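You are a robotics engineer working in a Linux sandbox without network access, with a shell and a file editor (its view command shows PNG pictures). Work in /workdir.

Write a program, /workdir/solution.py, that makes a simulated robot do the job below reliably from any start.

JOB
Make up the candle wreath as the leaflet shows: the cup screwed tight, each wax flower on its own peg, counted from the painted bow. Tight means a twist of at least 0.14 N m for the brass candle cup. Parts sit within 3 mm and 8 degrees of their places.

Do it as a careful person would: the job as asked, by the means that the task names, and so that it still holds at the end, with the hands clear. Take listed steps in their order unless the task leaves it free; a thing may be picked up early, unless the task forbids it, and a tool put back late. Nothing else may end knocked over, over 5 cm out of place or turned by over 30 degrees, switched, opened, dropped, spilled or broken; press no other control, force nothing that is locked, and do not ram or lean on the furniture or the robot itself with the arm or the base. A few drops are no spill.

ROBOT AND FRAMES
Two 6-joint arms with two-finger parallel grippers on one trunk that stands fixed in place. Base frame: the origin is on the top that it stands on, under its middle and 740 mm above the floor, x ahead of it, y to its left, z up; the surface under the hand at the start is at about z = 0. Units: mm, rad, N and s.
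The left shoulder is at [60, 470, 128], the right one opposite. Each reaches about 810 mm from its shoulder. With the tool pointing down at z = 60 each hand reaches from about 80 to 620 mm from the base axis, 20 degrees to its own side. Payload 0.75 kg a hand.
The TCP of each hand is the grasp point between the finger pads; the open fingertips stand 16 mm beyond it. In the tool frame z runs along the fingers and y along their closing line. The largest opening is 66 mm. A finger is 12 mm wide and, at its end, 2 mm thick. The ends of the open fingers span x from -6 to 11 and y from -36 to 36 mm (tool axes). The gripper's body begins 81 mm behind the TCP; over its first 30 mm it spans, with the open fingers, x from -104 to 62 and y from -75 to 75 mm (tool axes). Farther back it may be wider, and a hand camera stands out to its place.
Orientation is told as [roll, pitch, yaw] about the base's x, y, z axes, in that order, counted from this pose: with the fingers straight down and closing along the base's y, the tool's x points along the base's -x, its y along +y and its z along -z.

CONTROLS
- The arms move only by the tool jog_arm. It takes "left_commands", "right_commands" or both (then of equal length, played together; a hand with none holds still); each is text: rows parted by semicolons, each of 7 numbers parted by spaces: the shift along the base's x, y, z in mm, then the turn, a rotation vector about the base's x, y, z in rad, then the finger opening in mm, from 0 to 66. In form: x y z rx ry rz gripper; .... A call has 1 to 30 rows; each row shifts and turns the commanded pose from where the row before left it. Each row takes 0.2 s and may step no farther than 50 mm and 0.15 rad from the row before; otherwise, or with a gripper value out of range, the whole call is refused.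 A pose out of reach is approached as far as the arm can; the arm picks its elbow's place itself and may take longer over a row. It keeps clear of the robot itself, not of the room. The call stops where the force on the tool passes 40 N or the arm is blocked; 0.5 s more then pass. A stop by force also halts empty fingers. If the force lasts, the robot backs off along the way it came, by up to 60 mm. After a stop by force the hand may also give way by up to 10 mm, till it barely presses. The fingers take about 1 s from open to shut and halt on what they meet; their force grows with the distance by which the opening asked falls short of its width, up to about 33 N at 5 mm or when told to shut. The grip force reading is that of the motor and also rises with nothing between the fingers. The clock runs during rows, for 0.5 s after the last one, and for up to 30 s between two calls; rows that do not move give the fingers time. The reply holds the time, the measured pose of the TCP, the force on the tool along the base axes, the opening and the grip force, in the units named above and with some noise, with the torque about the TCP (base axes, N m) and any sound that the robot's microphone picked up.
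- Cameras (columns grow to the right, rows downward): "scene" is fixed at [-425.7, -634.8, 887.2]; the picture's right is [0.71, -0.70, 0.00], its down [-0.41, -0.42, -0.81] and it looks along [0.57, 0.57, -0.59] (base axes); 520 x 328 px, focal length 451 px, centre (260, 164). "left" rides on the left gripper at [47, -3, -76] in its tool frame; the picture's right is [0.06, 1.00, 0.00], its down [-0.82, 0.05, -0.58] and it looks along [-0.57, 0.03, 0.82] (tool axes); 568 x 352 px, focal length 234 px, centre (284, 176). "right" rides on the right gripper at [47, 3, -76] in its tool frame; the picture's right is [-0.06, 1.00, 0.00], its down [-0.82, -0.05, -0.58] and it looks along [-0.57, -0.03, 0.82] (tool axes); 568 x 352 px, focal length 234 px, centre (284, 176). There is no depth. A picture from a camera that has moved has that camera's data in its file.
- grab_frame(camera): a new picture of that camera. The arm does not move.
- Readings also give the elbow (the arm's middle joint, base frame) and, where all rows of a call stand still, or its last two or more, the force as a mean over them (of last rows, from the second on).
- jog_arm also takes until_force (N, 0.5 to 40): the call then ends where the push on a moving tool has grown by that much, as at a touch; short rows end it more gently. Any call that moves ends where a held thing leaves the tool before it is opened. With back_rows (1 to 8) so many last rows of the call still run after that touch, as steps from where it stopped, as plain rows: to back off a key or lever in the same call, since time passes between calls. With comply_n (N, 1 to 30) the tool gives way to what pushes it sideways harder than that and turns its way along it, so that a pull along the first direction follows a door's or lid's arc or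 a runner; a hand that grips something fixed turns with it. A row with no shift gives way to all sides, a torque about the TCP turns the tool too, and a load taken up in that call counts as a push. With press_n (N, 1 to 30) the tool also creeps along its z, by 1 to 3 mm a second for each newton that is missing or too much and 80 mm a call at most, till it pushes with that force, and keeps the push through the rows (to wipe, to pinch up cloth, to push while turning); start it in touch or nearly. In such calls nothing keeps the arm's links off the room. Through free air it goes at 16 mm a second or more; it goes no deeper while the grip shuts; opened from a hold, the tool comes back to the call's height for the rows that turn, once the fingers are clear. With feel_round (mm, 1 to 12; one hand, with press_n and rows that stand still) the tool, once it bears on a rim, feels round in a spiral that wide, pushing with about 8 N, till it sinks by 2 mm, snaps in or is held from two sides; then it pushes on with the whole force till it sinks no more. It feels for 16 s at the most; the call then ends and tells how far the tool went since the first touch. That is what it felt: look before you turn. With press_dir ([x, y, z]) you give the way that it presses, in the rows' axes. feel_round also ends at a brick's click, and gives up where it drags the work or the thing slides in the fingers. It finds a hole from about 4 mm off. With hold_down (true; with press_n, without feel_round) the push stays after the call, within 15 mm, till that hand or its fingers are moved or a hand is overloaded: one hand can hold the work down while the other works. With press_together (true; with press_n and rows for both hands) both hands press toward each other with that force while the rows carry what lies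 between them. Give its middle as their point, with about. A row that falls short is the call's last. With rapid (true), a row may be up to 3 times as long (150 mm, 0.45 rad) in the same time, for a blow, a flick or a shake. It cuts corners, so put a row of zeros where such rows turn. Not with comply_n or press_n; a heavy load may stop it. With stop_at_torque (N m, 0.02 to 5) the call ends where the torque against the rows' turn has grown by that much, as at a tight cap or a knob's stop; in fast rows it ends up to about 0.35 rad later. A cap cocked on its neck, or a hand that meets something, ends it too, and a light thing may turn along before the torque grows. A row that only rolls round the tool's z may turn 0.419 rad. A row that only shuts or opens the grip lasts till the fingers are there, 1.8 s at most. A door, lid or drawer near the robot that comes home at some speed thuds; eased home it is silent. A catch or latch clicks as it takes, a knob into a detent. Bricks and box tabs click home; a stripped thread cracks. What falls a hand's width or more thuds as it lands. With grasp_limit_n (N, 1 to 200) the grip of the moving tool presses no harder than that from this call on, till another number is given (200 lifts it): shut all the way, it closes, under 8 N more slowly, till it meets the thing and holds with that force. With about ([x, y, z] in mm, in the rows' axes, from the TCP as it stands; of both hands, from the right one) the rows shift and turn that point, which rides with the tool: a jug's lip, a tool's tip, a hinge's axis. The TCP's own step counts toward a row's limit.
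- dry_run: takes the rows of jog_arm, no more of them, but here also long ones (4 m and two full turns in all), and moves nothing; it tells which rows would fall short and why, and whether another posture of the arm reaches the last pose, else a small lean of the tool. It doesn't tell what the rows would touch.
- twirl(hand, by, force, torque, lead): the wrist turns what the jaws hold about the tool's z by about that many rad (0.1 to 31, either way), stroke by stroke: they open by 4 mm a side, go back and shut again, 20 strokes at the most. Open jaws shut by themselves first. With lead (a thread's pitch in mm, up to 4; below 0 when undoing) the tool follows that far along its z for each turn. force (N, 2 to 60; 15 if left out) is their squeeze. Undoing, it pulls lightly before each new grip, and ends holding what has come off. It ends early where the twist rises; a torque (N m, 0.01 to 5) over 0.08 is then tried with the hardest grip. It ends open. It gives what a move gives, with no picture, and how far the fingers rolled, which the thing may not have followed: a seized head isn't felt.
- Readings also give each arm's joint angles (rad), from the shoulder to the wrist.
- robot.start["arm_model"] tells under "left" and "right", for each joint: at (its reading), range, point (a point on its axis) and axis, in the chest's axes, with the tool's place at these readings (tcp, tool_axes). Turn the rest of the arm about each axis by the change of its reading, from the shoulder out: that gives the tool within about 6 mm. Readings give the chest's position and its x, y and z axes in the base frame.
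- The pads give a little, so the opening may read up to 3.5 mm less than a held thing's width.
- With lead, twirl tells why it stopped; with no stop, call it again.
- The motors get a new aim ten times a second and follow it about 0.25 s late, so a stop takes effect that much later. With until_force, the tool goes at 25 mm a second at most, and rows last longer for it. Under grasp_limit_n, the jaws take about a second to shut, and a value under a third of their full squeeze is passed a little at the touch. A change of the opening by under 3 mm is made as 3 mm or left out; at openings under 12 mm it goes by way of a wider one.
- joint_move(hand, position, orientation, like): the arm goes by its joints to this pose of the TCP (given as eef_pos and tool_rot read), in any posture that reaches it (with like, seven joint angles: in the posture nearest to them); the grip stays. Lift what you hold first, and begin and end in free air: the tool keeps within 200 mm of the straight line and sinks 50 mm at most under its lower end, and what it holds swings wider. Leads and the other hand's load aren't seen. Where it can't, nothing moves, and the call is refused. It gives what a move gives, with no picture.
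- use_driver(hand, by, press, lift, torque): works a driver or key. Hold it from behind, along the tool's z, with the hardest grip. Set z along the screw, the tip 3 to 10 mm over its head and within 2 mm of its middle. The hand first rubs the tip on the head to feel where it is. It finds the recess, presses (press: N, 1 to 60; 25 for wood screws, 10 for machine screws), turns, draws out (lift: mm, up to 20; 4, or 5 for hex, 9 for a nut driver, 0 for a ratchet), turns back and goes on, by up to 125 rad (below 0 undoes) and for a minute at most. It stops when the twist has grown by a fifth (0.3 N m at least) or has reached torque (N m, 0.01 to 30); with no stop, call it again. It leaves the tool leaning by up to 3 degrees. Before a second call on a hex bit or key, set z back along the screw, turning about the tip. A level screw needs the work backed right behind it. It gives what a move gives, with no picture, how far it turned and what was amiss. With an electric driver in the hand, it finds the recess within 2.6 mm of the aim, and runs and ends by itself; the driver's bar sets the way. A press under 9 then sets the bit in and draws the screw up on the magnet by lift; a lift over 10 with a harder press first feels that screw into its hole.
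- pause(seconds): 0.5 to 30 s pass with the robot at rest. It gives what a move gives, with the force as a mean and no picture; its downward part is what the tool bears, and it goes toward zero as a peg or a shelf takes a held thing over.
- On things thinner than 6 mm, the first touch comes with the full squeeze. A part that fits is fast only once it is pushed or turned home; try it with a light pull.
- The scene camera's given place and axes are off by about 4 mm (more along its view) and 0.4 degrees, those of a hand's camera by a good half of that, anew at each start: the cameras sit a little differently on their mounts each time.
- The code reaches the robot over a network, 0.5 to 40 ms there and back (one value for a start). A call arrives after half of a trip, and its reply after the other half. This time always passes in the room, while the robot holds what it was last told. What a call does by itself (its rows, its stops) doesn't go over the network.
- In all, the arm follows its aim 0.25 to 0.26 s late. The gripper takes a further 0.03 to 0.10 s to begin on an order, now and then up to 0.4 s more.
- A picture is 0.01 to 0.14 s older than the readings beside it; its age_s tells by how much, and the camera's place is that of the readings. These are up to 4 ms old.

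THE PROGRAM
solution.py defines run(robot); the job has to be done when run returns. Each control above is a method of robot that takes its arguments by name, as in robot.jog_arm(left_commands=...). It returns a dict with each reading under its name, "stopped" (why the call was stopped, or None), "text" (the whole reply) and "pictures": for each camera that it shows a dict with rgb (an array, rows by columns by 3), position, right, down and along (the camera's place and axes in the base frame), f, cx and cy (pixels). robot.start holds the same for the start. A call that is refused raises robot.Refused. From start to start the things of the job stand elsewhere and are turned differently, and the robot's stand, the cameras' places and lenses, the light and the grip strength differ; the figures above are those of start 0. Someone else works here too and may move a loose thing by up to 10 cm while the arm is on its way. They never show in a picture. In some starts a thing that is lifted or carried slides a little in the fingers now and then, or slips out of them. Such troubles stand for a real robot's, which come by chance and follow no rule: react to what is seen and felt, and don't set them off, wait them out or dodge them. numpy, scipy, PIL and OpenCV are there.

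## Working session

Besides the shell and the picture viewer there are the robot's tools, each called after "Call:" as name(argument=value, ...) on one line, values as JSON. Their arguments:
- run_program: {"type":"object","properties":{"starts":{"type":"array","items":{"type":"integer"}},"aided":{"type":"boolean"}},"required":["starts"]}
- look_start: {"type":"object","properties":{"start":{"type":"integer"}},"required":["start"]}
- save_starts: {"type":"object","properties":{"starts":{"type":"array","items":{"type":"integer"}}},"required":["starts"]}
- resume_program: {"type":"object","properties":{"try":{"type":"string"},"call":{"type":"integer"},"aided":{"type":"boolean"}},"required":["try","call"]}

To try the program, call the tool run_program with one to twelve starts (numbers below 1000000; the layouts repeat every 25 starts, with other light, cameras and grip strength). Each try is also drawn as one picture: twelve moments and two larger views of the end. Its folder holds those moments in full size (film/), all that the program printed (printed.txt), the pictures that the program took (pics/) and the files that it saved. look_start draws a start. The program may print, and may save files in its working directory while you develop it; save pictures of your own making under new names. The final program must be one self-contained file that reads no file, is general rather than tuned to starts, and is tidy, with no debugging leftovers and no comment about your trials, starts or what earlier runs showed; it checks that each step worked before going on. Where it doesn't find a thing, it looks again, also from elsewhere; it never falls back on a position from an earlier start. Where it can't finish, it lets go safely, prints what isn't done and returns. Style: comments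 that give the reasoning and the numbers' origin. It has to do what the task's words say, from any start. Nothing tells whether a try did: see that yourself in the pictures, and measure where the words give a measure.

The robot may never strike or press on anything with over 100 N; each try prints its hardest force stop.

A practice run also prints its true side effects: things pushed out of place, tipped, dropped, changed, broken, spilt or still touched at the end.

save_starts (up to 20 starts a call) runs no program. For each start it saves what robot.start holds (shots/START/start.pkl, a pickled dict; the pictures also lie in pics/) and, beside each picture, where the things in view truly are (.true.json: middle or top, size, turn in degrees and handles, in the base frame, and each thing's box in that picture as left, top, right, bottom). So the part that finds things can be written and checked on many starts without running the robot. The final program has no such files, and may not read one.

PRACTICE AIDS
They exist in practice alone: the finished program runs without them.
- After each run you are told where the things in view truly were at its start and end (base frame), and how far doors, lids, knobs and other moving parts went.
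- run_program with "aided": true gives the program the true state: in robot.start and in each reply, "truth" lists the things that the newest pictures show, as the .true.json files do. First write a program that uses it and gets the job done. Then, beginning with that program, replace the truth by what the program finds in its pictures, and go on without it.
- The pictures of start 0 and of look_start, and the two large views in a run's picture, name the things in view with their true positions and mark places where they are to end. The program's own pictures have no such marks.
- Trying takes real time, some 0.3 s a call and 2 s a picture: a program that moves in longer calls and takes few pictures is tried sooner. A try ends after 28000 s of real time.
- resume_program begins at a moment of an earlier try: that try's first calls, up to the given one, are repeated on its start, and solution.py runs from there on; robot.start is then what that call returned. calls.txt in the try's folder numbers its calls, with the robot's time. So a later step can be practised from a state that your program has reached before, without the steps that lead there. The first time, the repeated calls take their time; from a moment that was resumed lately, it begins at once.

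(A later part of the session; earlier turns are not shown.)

Call:
run_program(starts=[781,746,735,708,702,737,762,738,748,788,750,777])

```text
start 781: the program ran to its end; ended at 2530 s after 1495 calls; force stops 0; side effects: none; picture: runs/054_start781/film.png
truly, at the start (base frame, mm): wreath board middle [277.0, -28.0, 15.0], turned 79.0 degrees; wreath rose middle [40.0, 136.0, 20.0], turned -56.0 degrees; wreath succulent middle [286.0, -397.0, 15.0], turned -113.0 degrees; wreath peony middle [41.0, -255.0, 16.0], turned 158.0 degrees; wreath daisy middle [226.0, 310.0, 10.0], turned -94.0 degrees; wreath succulent middle [135.0, 280.0, 15.0], turned -66.0 degrees; wreath rose middle [444.0, -70.0, 20.0], turned -71.0 degrees; wreath blossom middle [214.0, 206.0, 12.0], turned 116.0 degrees; wreath succulent middle [439.0, -207.0, 15.0], turned -112.0 degrees; wreath peony middle [435.0, 344.0, 16.0], turned -122.0 degrees; pillar candle middle [336.0, -255.0, 39.0], turned -165.0 degrees; china drip ring middle [344.0, 212.0, 6.0], turned 85.0 degrees; brass candle cup middle [127.0, -224.0, 13.0], turned -170.0 degrees; candle wreath leaflet middle [590.0, -33.0, 133.0], turned -91.0 degrees; tall upright middle [415.0, -587.0, 107.0], turned -90.0 degrees; short upright middle [365.0, -587.0, 65.0], turned -90.0 degrees
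truly, at the end (base frame, mm): wreath board middle [277.0, -29.0, 15.0], turned 79.0 degrees; wreath rose middle [346.0, 6.0, 40.0], turned 59.0 degrees; wreath succulent middle [313.0, 39.0, 35.0], turned 166.0 degrees; wreath peony middle [327.0, -87.0, 36.0], turned 116.0 degrees; wreath daisy middle [224.0, 27.0, 30.0], turned -155.0 degrees; wreath succulent middle [283.0, -105.0, 35.0], turned -62.0 degrees; wreath rose middle [306.0, -272.0, 20.0], turned -152.0 degrees; wreath blossom middle [238.0, -96.0, 32.0], turned -51.0 degrees; wreath succulent middle [232.0, -197.0, 15.0], turned -49.0 degrees; wreath peony middle [267.0, 48.0, 36.0], turned -104.0 degrees; pillar candle middle [210.0, -41.0, 39.0], turned -82.0 degrees; china drip ring middle [304.0, -18.0, 43.0], turned 145.0 degrees; brass candle cup middle [277.0, -29.0, 33.0], turned -60.0 degrees; tall upright middle [415.0, -587.0, 107.0], turned -90.0 degrees; short upright middle [365.0, -587.0, 65.0], turned -90.0 degrees; tall upright middle [415.0, -643.0, 107.0], turned -90.0 degrees
candle in the cup: the candle has slid in the fingers
candle in the cup: the bare place has been taken
candle in the cup: the bare place has been taken
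candle in the cup: the bare place has been taken
candle in the cup: the bare place has been taken
candle in the cup: the bare place has been taken
candle in the cup: the bare place has been taken
candle in the cup: the bare place has been taken
candle in the cup: stopped in row 19 (right hand): the held thing left the tool; the commanded pose is now the measured one
candle in the cup: not on its seat: rose on peg 6, drip ring on the cup
rose on peg 6: not on its seat: succulent on peg 5
succulent on peg 5: the succulent isn't where it was
succulent on peg 5: the succulent isn't where it was
rose on peg 6: the fingers met something on their way down to the rose
succulent on peg 5: no succulent is in sight
succulent on peg 5: the board isn't where it was
rose on peg 6: the rose has fallen over
rose on peg 6: the board isn't where it was
rose on peg 6: the board isn't where it was
rose on peg 6: the board isn't where it was
succulent on peg 5: the board isn't where it was
succulent on peg 5: the board isn't where it was
succulent on peg 5: the board isn't where it was
succulent on peg 5: the board isn't where it was
succulent on peg 5: the board isn't where it was
rose on peg 6: the board isn't where it was
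rose on peg 6: the board isn't where it was
rose on peg 6: there is no room to set the rose down
succulent on peg 5: the board isn't where it was
rose on peg 6: the board isn't where it was
rose on peg 6: the board isn't where it was
rose on peg 6: the board isn't where it was
Not done: succulent on peg 5; rose on peg 6; drip ring on the cup; candle in the cup

start 746: the program ran to its end; ended at 1064 s after 720 calls; force stops 0; side effects: none; picture: runs/054_start746/film.png
truly, at the start (base frame, mm): wreath board middle [260.0, 10.0, 15.0], turned -90.0 degrees; wreath rose middle [81.0, 193.0, 20.0], turned 165.0 degrees; wreath succulent middle [49.0, -268.0, 15.0], turned 12.0 degrees; wreath peony middle [209.0, -275.0, 16.0], turned 78.0 degrees; wreath daisy middle [265.0, 219.0, 10.0], turned -130.0 degrees; wreath succulent middle [328.0, 199.0, 15.0], turned 177.0 degrees; wreath rose middle [458.0, -312.0, 20.0], turned 65.0 degrees; wreath blossom middle [50.0, 111.0, 12.0], turned -108.0 degrees; wreath succulent middle [87.0, -55.0, 15.0], turned -30.0 degrees; wreath peony middle [407.0, 76.0, 16.0], turned -8.0 degrees; pillar candle middle [116.0, -337.0, 39.0], turned 23.0 degrees; china drip ring middle [374.0, 347.0, 6.0], turned 18.0 degrees; brass candle cup middle [351.0, -205.0, 13.0], turned -70.0 degrees; candle wreath leaflet middle [551.0, 12.0, 133.0], turned -88.0 degrees; tall upright middle [365.0, -587.0, 107.0], turned -90.0 degrees; short upright middle [315.0, -587.0, 65.0], turned -90.0 degrees
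truly, at the end (base frame, mm): wreath board middle [261.0, 10.0, 15.0], turned -90.0 degrees; wreath rose middle [324.0, 55.0, 40.0], turned 147.0 degrees; wreath succulent middle [239.0, -64.0, 35.0], turned -100.0 degrees; wreath peony middle [286.0, -63.0, 36.0], turned 86.0 degrees; wreath daisy middle [324.0, -35.0, 30.0], turned 159.0 degrees; wreath succulent middle [338.0, 10.0, 35.0], turned -27.0 degrees; wreath rose middle [201.0, -37.0, 40.0], turned 116.0 degrees; wreath blossom middle [287.0, 83.0, 32.0], turned -87.0 degrees; wreath succulent middle [240.0, 84.0, 35.0], turned 27.0 degrees; wreath peony middle [201.0, 58.0, 36.0], turned 4.0 degrees; pillar candle middle [262.0, 11.0, 73.0], turned -57.0 degrees; china drip ring middle [262.0, 10.0, 52.0], turned -28.0 degrees; brass candle cup middle [261.0, 10.0, 33.0], turned 113.0 degrees; tall upright middle [365.0, -587.0, 107.0], turned -90.0 degrees; short upright middle [315.0, -587.0, 65.0], turned -90.0 degrees; tall upright middle [365.0, -643.0, 107.0], turned -90.0 degrees
daisy on peg 4: the daisy isn't between the fingers
The wreath is made up.

start 735: the program ran to its end; ended at 1015 s after 698 calls; force stops 0; side effects: none; picture: runs/054_start735/film.png
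truly, at the start (base frame, mm): wreath board middle [366.0, 72.0, 15.0], turned -97.0 degrees; wreath rose middle [381.0, 253.0, 20.0], turned -167.0 degrees; wreath succulent middle [221.0, -89.0, 15.0], turned 36.0 degrees; wreath peony middle [327.0, -144.0, 16.0], turned 80.0 degrees; wreath daisy middle [290.0, 329.0, 10.0], turned 24.0 degrees; wreath succulent middle [589.0, 272.0, 15.0], turned -23.0 degrees; wreath rose middle [289.0, -210.0, 20.0], turned 116.0 degrees; wreath blossom middle [507.0, 224.0, 12.0], turned -86.0 degrees; wreath succulent middle [432.0, -198.0, 15.0], turned -89.0 degrees; wreath peony middle [381.0, 479.0, 16.0], turned -179.0 degrees; pillar candle middle [459.0, -269.0, 39.0], turned -48.0 degrees; china drip ring middle [433.0, 368.0, 6.0], turned 11.0 degrees; brass candle cup middle [132.0, -9.0, 13.0], turned 126.0 degrees; candle wreath leaflet middle [653.0, -3.0, 133.0], turned -91.0 degrees
truly, at the end (base frame, mm): wreath board middle [367.0, 72.0, 15.0], turned -97.0 degrees; wreath rose middle [435.0, 109.0, 40.0], turned 121.0 degrees; wreath succulent middle [337.0, 2.0, 35.0], turned -64.0 degrees; wreath peony middle [383.0, -3.0, 36.0], turned -144.0 degrees; wreath daisy middle [424.0, 20.0, 30.0], turned -145.0 degrees; wreath succulent middle [444.0, 62.0, 35.0], turned -60.0 degrees; wreath rose middle [301.0, 33.0, 40.0], turned 41.0 degrees; wreath blossom middle [402.0, 141.0, 32.0], turned -77.0 degrees; wreath succulent middle [355.0, 148.0, 35.0], turned -40.0 degrees; wreath peony middle [314.0, 127.0, 36.0], turned 173.0 degrees; pillar candle middle [367.0, 73.0, 73.0], turned 90.0 degrees; china drip ring middle [367.0, 73.0, 52.0], turned 5.0 degrees; tall upright middle [465.0, -537.0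, 107.0], turned -90.0 degrees; header sign middle [290.0, -550.0, 31.0], turned -90.0 degrees; sign rest middle [290.0, -550.0, 8.0], turned -90.0 degrees; upright block middle [440.0, -565.0, 12.0], turned -90.0 degrees
The wreath is made up.

start 708: the program ran to its end; ended at 1224 s after 840 calls; force stops 0; side effects: none; picture: runs/054_start708/film.png
truly, at the start (base frame, mm): wreath board middle [310.0, 110.0, 15.0], turned -90.0 degrees; wreath rose middle [377.0, 488.0, 20.0], turned 87.0 degrees; wreath succulent middle [277.0, -57.0, 15.0], turned -109.0 degrees; wreath peony middle [456.0, -141.0, 16.0], turned 179.0 degrees; wreath daisy middle [215.0, 303.0, 10.0], turned 32.0 degrees; wreath succulent middle [68.0, 122.0, 15.0], turned 127.0 degrees; wreath rose middle [180.0, -256.0, 20.0], turned 87.0 degrees; wreath blossom middle [340.0, 283.0, 12.0], turned -129.0 degrees; wreath succulent middle [187.0, -195.0, 15.0], turned -106.0 degrees; wreath peony middle [165.0, -2.0, 16.0], turned 89.0 degrees; pillar candle middle [451.0, 67.0, 39.0], turned 83.0 degrees; china drip ring middle [461.0, 458.0, 6.0], turned 83.0 degrees; brass candle cup middle [365.0, -80.0, 13.0], turned 99.0 degrees; candle wreath leaflet middle [593.0, 135.0, 133.0], turned -90.0 degrees; tall upright middle [415.0, -487.0, 107.0], turned -90.0 degrees; short upright middle [365.0, -487.0, 65.0], turned -90.0 degrees
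truly, at the end (base frame, mm): wreath board middle [310.0, 110.0, 15.0], turned -90.0 degrees; wreath rose middle [249.0, 63.0, 40.0], turned 16.0 degrees; wreath succulent middle [387.0, 109.0, 35.0], turned -112.0 degrees; wreath peony middle [249.0, 157.0, 36.0], turned 171.0 degrees; wreath daisy middle [372.0, 65.0, 30.0], turned 95.0 degrees; wreath succulent middle [288.0, 37.0, 35.0], turned -172.0 degrees; wreath rose middle [373.0, 154.0, 40.0], turned 146.0 degrees; wreath blossom middle [335.0, 183.0, 32.0], turned -146.0 degrees; wreath succulent middle [288.0, 184.0, 35.0], turned -65.0 degrees; wreath peony middle [334.0, 37.0, 36.0], turned 109.0 degrees; pillar candle middle [309.0, 110.0, 73.0], turned -160.0 degrees; china drip ring middle [309.0, 110.0, 52.0], turned 19.0 degrees; tall upright middle [415.0, -487.0, 107.0], turned -90.0 degrees; short upright middle [365.0, -487.0, 65.0], turned -90.0 degrees; short upright middle [365.0, -543.0, 65.0], turned -90.0 degrees; header sign middle [240.0, -500.0, 31.0], turned -90.0 degrees
rose on peg 6: the rose isn't where it was
candle in the cup: the candle isn't where it was
The wreath is made up.

start 702: the program ran to its end; ended at 1125 s after 780 calls; force stops 0; side effects: none; picture: runs/054_start702/film.png
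truly, at the start (base frame, mm): wreath board middle [298.0, 253.0, 15.0], turned -2.0 degrees; wreath rose middle [449.0, 496.0, 20.0], turned -128.0 degrees; wreath succulent middle [508.0, -5.0, 15.0], turned 29.0 degrees; wreath peony middle [363.0, -139.0, 16.0], turned -25.0 degrees; wreath daisy middle [470.0, 425.0, 10.0], turned -6.0 degrees; wreath succulent middle [154.0, 625.0, 15.0], turned -98.0 degrees; wreath rose middle [295.0, 2.0, 20.0], turned 37.0 degrees; wreath blossom middle [306.0, 654.0, 12.0], turned 172.0 degrees; wreath succulent middle [470.0, 126.0, 15.0], turned -167.0 degrees; wreath peony middle [243.0, 486.0, 16.0], turned 163.0 degrees; pillar candle middle [234.0, -73.0, 39.0], turned 45.0 degrees; china drip ring middle [380.0, 595.0, 6.0], turned 74.0 degrees; brass candle cup middle [195.0, 27.0, 13.0], turned -27.0 degrees; tall upright middle [465.0, -393.0, 107.0], turned -90.0 degrees; short upright middle [415.0, -393.0, 65.0], turned -90.0 degrees; tall upright middle [465.0, -337.0, 107.0], turned -90.0 degrees
truly, at the end (base frame, mm): wreath board middle [299.0, 253.0, 15.0], turned -2.0 degrees; wreath rose middle [344.0, 191.0, 40.0], turned -176.0 degrees; wreath succulent middle [301.0, 330.0, 35.0], turned 88.0 degrees; wreath peony middle [249.0, 193.0, 36.0], turned 37.0 degrees; wreath daisy middle [346.0, 314.0, 30.0], turned -28.0 degrees; wreath succulent middle [372.0, 229.0, 35.0], turned 99.0 degrees; wreath rose middle [256.0, 317.0, 40.0], turned 75.0 degrees; wreath blossom middle [227.0, 281.0, 32.0], turned 75.0 degrees; wreath succulent middle [224.0, 233.0, 35.0], turned 104.0 degrees; wreath peony middle [372.0, 275.0, 36.0], turned 103.0 degrees; pillar candle middle [299.0, 253.0, 73.0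], turned -141.0 degrees; china drip ring middle [299.0, 252.0, 52.0], turned 10.0 degrees; short upright middle [415.0, -393.0, 65.0], turned -90.0 degrees; tall upright middle [465.0, -393.0, 107.0], turned -90.0 degrees; header sign middle [290.0, -350.0, 31.0], turned -90.0 degrees; short upright middle [415.0, -337.0, 65.0], turned -90.0 degrees
The wreath is made up.

start 737: the program ran to its end; ended at 1116 s after 746 calls; force stops 0; side effects: none; picture: runs/054_start737/film.png
truly, at the start (base frame, mm): wreath board middle [329.0, 12.0, 15.0], turned -95.0 degrees; wreath rose middle [123.0, -6.0, 20.0], turned -55.0 degrees; wreath succulent middle [150.0, -216.0, 15.0], turned 18.0 degrees; wreath peony middle [456.0, -370.0, 16.0], turned 168.0 degrees; wreath daisy middle [293.0, 371.0, 10.0], turned 13.0 degrees; wreath succulent middle [140.0, 88.0, 15.0], turned -76.0 degrees; wreath rose middle [417.0, -293.0, 20.0], turned -176.0 degrees; wreath succulent middle [272.0, -165.0, 15.0], turned -81.0 degrees; wreath peony middle [365.0, 378.0, 16.0], turned -79.0 degrees; pillar candle middle [296.0, -258.0, 39.0], turned 75.0 degrees; china drip ring middle [313.0, 253.0, 6.0], turned -53.0 degrees; brass candle cup middle [442.0, -199.0, 13.0], turned -18.0 degrees; candle wreath leaflet middle [587.0, -39.0, 133.0], turned -90.0 degrees; tall upright middle [415.0, -587.0, 107.0], turned -90.0 degrees; header sign middle [240.0, -600.0, 31.0], turned -90.0 degrees; upright block middle [390.0, -615.0, 12.0], turned -90.0 degrees
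truly, at the end (base frame, mm): wreath board middle [329.0, 14.0, 15.0], turned -96.0 degrees; wreath rose middle [396.0, 52.0, 40.0], turned -24.0 degrees; wreath succulent middle [315.0, 90.0, 35.0], turned 67.0 degrees; wreath peony middle [347.0, -61.0, 36.0], turned -151.0 degrees; wreath daisy middle [387.0, -37.0, 30.0], turned 127.0 degrees; wreath succulent middle [406.0, 6.0, 35.0], turned 97.0 degrees; wreath rose middle [264.0, -28.0, 40.0], turned -138.0 degrees; wreath blossom middle [362.0, 84.0, 32.0], turned -81.0 degrees; wreath succulent middle [301.0, -57.0, 35.0], turned -162.0 degrees; wreath peony middle [274.0, 68.0, 36.0], turned -67.0 degrees; pillar candle middle [330.0, 13.0, 73.0], turned -133.0 degrees; china drip ring middle [330.0, 14.0, 52.0], turned 9.0 degrees; brass candle cup middle [329.0, 14.0, 33.0], turned 47.0 degrees; short upright middle [365.0, -587.0, 65.0], turned -90.0 degrees; tall upright middle [415.0, -643.0, 107.0], turned -90.0 degrees; header sign middle [240.0, -600.0, 31.0], turned -90.0 degrees
cup on the stud: the cup isn't between the fingers
The wreath is made up.

start 762: the program ran to its end; ended at 1051 s after 715 calls; force stops 0; side effects: none; picture: runs/054_start762/film.png
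truly, at the start (base frame, mm): wreath board middle [329.0, 12.0, 15.0], turned -95.0 degrees; wreath rose middle [123.0, -6.0, 20.0], turned -55.0 degrees; wreath succulent middle [150.0, -216.0, 15.0], turned 18.0 degrees; wreath peony middle [456.0, -370.0, 16.0], turned 168.0 degrees; wreath daisy middle [293.0, 371.0, 10.0], turned 12.0 degrees; wreath succulent middle [140.0, 88.0, 15.0], turned -76.0 degrees; wreath rose middle [416.0, -293.0, 20.0], turned -176.0 degrees; wreath succulent middle [272.0, -165.0, 15.0], turned -81.0 degrees; wreath peony middle [365.0, 378.0, 16.0], turned -79.0 degrees; pillar candle middle [296.0, -258.0, 39.0], turned 75.0 degrees; china drip ring middle [313.0, 253.0, 6.0], turned -53.0 degrees; brass candle cup middle [442.0, -199.0, 13.0], turned -18.0 degrees; candle wreath leaflet middle [587.0, -39.0, 133.0], turned -90.0 degrees; tall upright middle [415.0, -587.0, 107.0], turned -90.0 degrees; short upright middle [365.0, -587.0, 65.0], turned -90.0 degrees
truly, at the end (base frame, mm): wreath board middle [328.0, 13.0, 15.0], turned -96.0 degrees; wreath rose middle [395.0, 51.0, 40.0], turned -24.0 degrees; wreath succulent middle [300.0, -58.0, 35.0], turned -78.0 degrees; wreath peony middle [346.0, -62.0, 36.0], turned -151.0 degrees; wreath daisy middle [387.0, -38.0, 30.0], turned 128.0 degrees; wreath succulent middle [405.0, 5.0, 35.0], turned 160.0 degrees; wreath rose middle [263.0, -28.0, 40.0], turned -137.0 degrees; wreath blossom middle [361.0, 83.0, 32.0], turned -88.0 degrees; wreath succulent middle [314.0, 89.0, 35.0], turned 134.0 degrees; wreath peony middle [273.0, 66.0, 36.0], turned -67.0 degrees; pillar candle middle [329.0, 13.0, 73.0], turned -134.0 degrees; china drip ring middle [329.0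, 13.0, 52.0], turned 9.0 degrees; brass candle cup middle [328.0, 13.0, 33.0], turned 138.0 degrees; tall upright middle [415.0, -587.0, 107.0], turned -90.0 degrees; short upright middle [365.0, -587.0, 65.0], turned -90.0 degrees; tall upright middle [415.0, -643.0, 107.0], turned -90.0 degrees
blossom on peg 7: the blossom isn't between the fingers
The wreath is made up.

start 738: the program ran to its end; ended at 2215 s after 1208 calls; force stops 6, the hardest at 41 N; side effects: none; picture: runs/054_start738/film.png
truly, at the start (base frame, mm): wreath board middle [357.0, 23.0, 15.0], turned -9.0 degrees; wreath rose middle [273.0, 348.0, 20.0], turned -110.0 degrees; wreath succulent middle [146.0, -12.0, 15.0], turned 40.0 degrees; wreath peony middle [472.0, -335.0, 16.0], turned -78.0 degrees; wreath daisy middle [186.0, 133.0, 10.0], turned 157.0 degrees; wreath succulent middle [305.0, 269.0, 15.0], turned -104.0 degrees; wreath rose middle [376.0, -264.0, 20.0], turned -94.0 degrees; wreath blossom middle [439.0, 258.0, 12.0], turned -150.0 degrees; wreath peony middle [373.0, 364.0, 16.0], turned 111.0 degrees; pillar candle middle [274.0, -310.0, 39.0], turned -25.0 degrees; china drip ring middle [136.0, 263.0, 6.0], turned -51.0 degrees; candle wreath leaflet middle [601.0, 2.0, 133.0], turned -89.0 degrees; tall upright middle [415.0, -587.0, 107.0], turned -90.0 degrees; short upright middle [365.0, -587.0, 65.0], turned -90.0 degrees
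truly, at the end (base frame, mm): wreath board middle [360.0, 28.0, 15.0], turned -18.0 degrees; wreath rose middle [337.0, 102.0, 40.0], turned -71.0 degrees; wreath succulent middle [423.0, -15.0, 35.0], turned -137.0 degrees; wreath peony middle [296.0, -14.0, 36.0], turned -34.0 degrees; wreath daisy middle [422.0, 74.0, 30.0], turned -180.0 degrees; wreath succulent middle [283.0, 31.0, 35.0], turned -128.0 degrees; wreath rose middle [385.0, -44.0, 40.0], turned -74.0 degrees; wreath blossom middle [299.0, 75.0, 32.0], turned 169.0 degrees; wreath succulent middle [384.0, 101.0, 35.0], turned 39.0 degrees; wreath peony middle [437.0, 29.0, 36.0], turned -69.0 degrees; pillar candle middle [116.0, 33.0, 39.0], turned 101.0 degrees; china drip ring middle [360.0, 9.0, 46.0], turned 54.0 degrees; brass candle cup middle [360.0, 28.0, 33.0], turned -122.0 degrees; tall upright middle [415.0, -587.0, 107.0], turned -90.0 degrees; short upright middle [365.0, -587.0, 65.0], turned -90.0 degrees; tall upright middle [415.0, -643.0, 107.0], turned -90.0 degrees
candle in the cup: the candle has slid in the fingers
candle in the cup: not on its seat: drip ring on the cup
drip ring on the cup: the drip ring isn't where it was
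drip ring on the cup: stopped in row 12 (left hand): the arm was blocked (hand on something outside); the commanded pose is now the measured one
drip ring on the cup: stopped in row 9 (left hand): the arm was blocked; the commanded pose is now the measured one
drip ring on the cup: stopped in row 27 (left hand): the force on the tool passed its limit at 40 N (the readings are from after the stop); the commanded pose is now the measured one
drip ring on the cup: the drip ring isn't where it was
drip ring on the cup: stopped in row 18 (left hand): the force on the tool passed its limit at 40 N (the readings are from after the stop); the commanded pose is now the measured one
drip ring on the cup: the left hand didn't get where it was sent
drip ring on the cup: the left hand didn't get where it was sent
drip ring on the cup: stopped in row 18 (left hand): the force on the tool passed its limit at 41 N (the readings are from after the stop); the commanded pose is now the measured one
drip ring on the cup: stopped in row 18 (left hand): the force on the tool passed its limit at 40 N (the readings are from after the stop); the commanded pose is now the measured one
drip ring on the cup: stopped in row 18 (left hand): the force on the tool passed its limit at 41 N (the readings are from after the stop); the commanded pose is now the measured one
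drip ring on the cup: stopped in row 18 (left hand): the force on the tool passed its limit at 41 N (the readings are from after the stop); the commanded pose is now the measured one
Not done: drip ring on the cup; candle in the cup

start 748: the program ran to its end; ended at 1057 s after 755 calls; force stops 0; side effects: none; picture: runs/054_start748/film.png
truly, at the start (base frame, mm): wreath board middle [360.0, 60.0, 15.0], turned -90.0 degrees; wreath rose middle [291.0, 244.0, 20.0], turned 2.0 degrees; wreath succulent middle [326.0, -90.0, 15.0], turned -80.0 degrees; wreath peony middle [377.0, -312.0, 16.0], turned -49.0 degrees; wreath daisy middle [192.0, 379.0, 10.0], turned -116.0 degrees; wreath succulent middle [261.0, 339.0, 15.0], turned -48.0 degrees; wreath rose middle [383.0, -210.0, 20.0], turned -44.0 degrees; wreath blossom middle [185.0, 148.0, 12.0], turned -61.0 degrees; wreath succulent middle [179.0, 12.0, 15.0], turned 133.0 degrees; wreath peony middle [342.0, 316.0, 16.0], turned -68.0 degrees; pillar candle middle [237.0, -132.0, 39.0], turned 33.0 degrees; china drip ring middle [446.0, 279.0, 6.0], turned 33.0 degrees; brass candle cup middle [136.0, -296.0, 13.0], turned -122.0 degrees; candle wreath leaflet middle [633.0, -35.0, 133.0], turned -88.0 degrees; tall upright middle [465.0, -537.0, 107.0], turned -90.0 degrees; short upright middle [415.0, -537.0, 65.0], turned -90.0 degrees
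truly, at the end (base frame, mm): wreath board middle [360.0, 59.0, 15.0], turned -90.0 degrees; wreath rose middle [299.0, 12.0, 40.0], turned -15.0 degrees; wreath succulent middle [338.0, -15.0, 35.0], turned -151.0 degrees; wreath peony middle [385.0, -14.0, 36.0], turned -21.0 degrees; wreath daisy middle [423.0, 14.0, 30.0], turned 100.0 degrees; wreath succulent middle [338.0, 133.0, 35.0], turned -48.0 degrees; wreath rose middle [423.0, 103.0, 40.0], turned 36.0 degrees; wreath blossom middle [385.0, 132.0, 32.0], turned -38.0 degrees; wreath succulent middle [437.0, 59.0, 35.0], turned 137.0 degrees; wreath peony middle [300.0, 107.0, 36.0], turned -38.0 degrees; pillar candle middle [360.0, 59.0, 73.0], turned -124.0 degrees; china drip ring middle [360.0, 58.0, 52.0], turned 5.0 degrees; tall upright middle [465.0, -537.0, 107.0], turned -90.0 degrees; short upright middle [415.0, -537.0, 65.0], turned -90.0 degrees; header sign middle [290.0, -550.0, 31.0], turned -90.0 degrees; tall upright middle [465.0, -593.0, 107.0], turned -90.0 degrees
The wreath is made up.

start 788: the program ran to its end; ended at 1269 s after 850 calls; force stops 0; side effects: none; picture: runs/054_start788/film.png
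truly, at the start (base frame, mm): wreath board middle [357.0, 23.0, 15.0], turned -9.0 degrees; wreath rose middle [273.0, 348.0, 20.0], turned -110.0 degrees; wreath peony middle [472.0, -335.0, 16.0], turned -78.0 degrees; wreath daisy middle [186.0, 133.0, 10.0], turned 157.0 degrees; wreath succulent middle [305.0, 269.0, 15.0], turned -104.0 degrees; wreath rose middle [376.0, -264.0, 20.0], turned -94.0 degrees; wreath blossom middle [439.0, 258.0, 12.0], turned -150.0 degrees; wreath succulent middle [158.0, -185.0, 15.0], turned -2.0 degrees; wreath peony middle [373.0, 364.0, 16.0], turned 111.0 degrees; pillar candle middle [274.0, -310.0, 39.0], turned -25.0 degrees; brass candle cup middle [217.0, -150.0, 13.0], turned 94.0 degrees; candle wreath leaflet middle [601.0, 2.0, 133.0], turned -89.0 degrees; tall upright middle [415.0, -587.0, 107.0], turned -90.0 degrees; short upright middle [365.0, -587.0, 65.0], turned -90.0 degrees; tall upright middle [415.0, -643.0, 107.0], turned -90.0 degrees; upright block middle [390.0, -615.0, 12.0], turned -90.0 degrees
truly, at the end (base frame, mm): wreath board middle [358.0, 22.0, 15.0], turned -10.0 degrees; wreath rose middle [325.0, 91.0, 40.0], turned -67.0 degrees; wreath succulent middle [427.0, -12.0, 35.0], turned -139.0 degrees; wreath peony middle [302.0, -30.0, 36.0], turned -12.0 degrees; wreath daisy middle [413.0, 76.0, 30.0], turned -178.0 degrees; wreath succulent middle [282.0, 12.0, 35.0], turned -129.0 degrees; wreath rose middle [395.0, -46.0, 40.0], turned -74.0 degrees; wreath blossom middle [291.0, 59.0, 32.0], turned 173.0 degrees; wreath succulent middle [371.0, 98.0, 35.0], turned 39.0 degrees; wreath peony middle [434.0, 34.0, 36.0], turned -130.0 degrees; pillar candle middle [358.0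, 22.0, 73.0], turned -78.0 degrees; china drip ring middle [358.0, 23.0, 52.0], turned 57.0 degrees; brass candle cup middle [358.0, 22.0, 33.0], turned -72.0 degrees; tall upright middle [415.0, -587.0, 107.0], turned -90.0 degrees; short upright middle [365.0, -587.0, 65.0], turned -90.0 degrees; tall upright middle [415.0, -643.0, 107.0], turned -90.0 degrees
cup on the stud: the cup isn't where it was
candle in the cup: the candle has slid in the fingers
candle in the cup: the bare place has been taken
candle in the cup: stopped in row 29 (right hand): the held thing left the tool; the commanded pose is now the measured one
candle in the cup: the candle has fallen over
The wreath is made up.

start 750: the program ran to its end; ended at 1189 s after 789 calls; force stops 0; side effects: none; picture: runs/054_start750/film.png
truly, at the start (base frame, mm): wreath board middle [354.0, 106.0, 15.0], turned -179.0 degrees; wreath rose middle [205.0, 11.0, 20.0], turned -162.0 degrees; wreath succulent middle [291.0, -203.0, 15.0], turned 44.0 degrees; wreath peony middle [296.0, -44.0, 16.0], turned 154.0 degrees; wreath daisy middle [210.0, 518.0, 10.0], turned -37.0 degrees; wreath succulent middle [418.0, 292.0, 15.0], turned 100.0 degrees; wreath rose middle [332.0, -272.0, 20.0], turned -70.0 degrees; wreath blossom middle [358.0, 291.0, 12.0], turned 71.0 degrees; wreath succulent middle [188.0, -96.0, 15.0], turned -13.0 degrees; wreath peony middle [358.0, 421.0, 16.0], turned 23.0 degrees; pillar candle middle [379.0, -194.0, 39.0], turned 146.0 degrees; china drip ring middle [532.0, 320.0, 6.0], turned -78.0 degrees; brass candle cup middle [174.0, 176.0, 13.0], turned -23.0 degrees; candle wreath leaflet middle [579.0, 53.0, 133.0], turned -91.0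 degrees
truly, at the end (base frame, mm): wreath board middle [354.0, 105.0, 15.0], turned -179.0 degrees; wreath rose middle [400.0, 44.0, 40.0], turned -54.0 degrees; wreath succulent middle [280.0, 125.0, 35.0], turned 100.0 degrees; wreath peony middle [282.0, 78.0, 36.0], turned 160.0 degrees; wreath daisy middle [310.0, 42.0, 30.0], turned -102.0 degrees; wreath succulent middle [355.0, 28.0, 35.0], turned 141.0 degrees; wreath rose middle [305.0, 164.0, 40.0], turned -36.0 degrees; wreath blossom middle [427.0, 82.0, 32.0], turned -25.0 degrees; wreath succulent middle [428.0, 128.0, 35.0], turned 101.0 degrees; wreath peony middle [400.0, 167.0, 36.0], turned -10.0 degrees; pillar candle middle [354.0, 106.0, 73.0], turned -137.0 degrees; china drip ring middle [353.0, 106.0, 52.0], turned 135.0 degrees; brass candle cup middle [354.0, 105.0, 33.0], turned 151.0 degrees; tall upright middle [415.0, -487.0, 107.0], turned -90.0 degrees; short upright middle [365.0, -487.0, 65.0], turned -90.0 degrees; short upright middle [365.0, -543.0, 65.0], turned -90.0 degrees
The wreath is made up.

start 777: the program ran to its end; ended at 1291 s after 902 calls; force stops 0; side effects: none; picture: runs/054_start777/film.png
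truly, at the start (base frame, mm): wreath board middle [298.0, 253.0, 15.0], turned -2.0 degrees; wreath rose middle [449.0, 496.0, 20.0], turned -128.0 degrees; wreath succulent middle [508.0, -5.0, 15.0], turned 29.0 degrees; wreath peony middle [363.0, -139.0, 16.0], turned -25.0 degrees; wreath daisy middle [470.0, 425.0, 10.0], turned -6.0 degrees; wreath succulent middle [154.0, 625.0, 15.0], turned -98.0 degrees; wreath rose middle [295.0, 2.0, 20.0], turned 37.0 degrees; wreath blossom middle [306.0, 654.0, 12.0], turned 172.0 degrees; wreath succulent middle [470.0, 126.0, 15.0], turned -167.0 degrees; wreath peony middle [243.0, 486.0, 16.0], turned 163.0 degrees; pillar candle middle [234.0, -73.0, 39.0], turned 45.0 degrees; china drip ring middle [380.0, 595.0, 6.0], turned 74.0 degrees; brass candle cup middle [195.0, 27.0, 13.0], turned -27.0 degrees; tall upright middle [465.0, -393.0, 107.0], turned -90.0 degrees; short upright middle [415.0, -393.0, 65.0], turned -90.0 degrees; tall upright middle [465.0, -337.0, 107.0], turned -90.0 degrees
truly, at the end (base frame, mm): wreath board middle [299.0, 252.0, 15.0], turned -2.0 degrees; wreath rose middle [344.0, 190.0, 40.0], turned -174.0 degrees; wreath succulent middle [302.0, 329.0, 35.0], turned 87.0 degrees; wreath peony middle [250.0, 193.0, 36.0], turned 36.0 degrees; wreath daisy middle [346.0, 314.0, 30.0], turned -28.0 degrees; wreath succulent middle [372.0, 228.0, 35.0], turned 99.0 degrees; wreath rose middle [256.0, 316.0, 40.0], turned 34.0 degrees; wreath blossom middle [227.0, 280.0, 32.0], turned 75.0 degrees; wreath succulent middle [224.0, 233.0, 35.0], turned 103.0 degrees; wreath peony middle [372.0, 275.0, 36.0], turned 97.0 degrees; pillar candle middle [300.0, 252.0, 73.0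], turned -137.0 degrees; china drip ring middle [299.0, 252.0, 52.0], turned 10.0 degrees; tall upright middle [465.0, -393.0, 107.0], turned -90.0 degrees; short upright middle [415.0, -393.0, 65.0], turned -90.0 degrees; header sign middle [290.0, -350.0, 31.0], turned -90.0 degrees; tall upright middle [465.0, -337.0, 107.0], turned -90.0 degrees
blossom on peg 7: the blossom has slid in the fingers
blossom on peg 7: the blossom has fallen over
blossom on peg 7: the blossom has fallen over
The wreath is made up.
```

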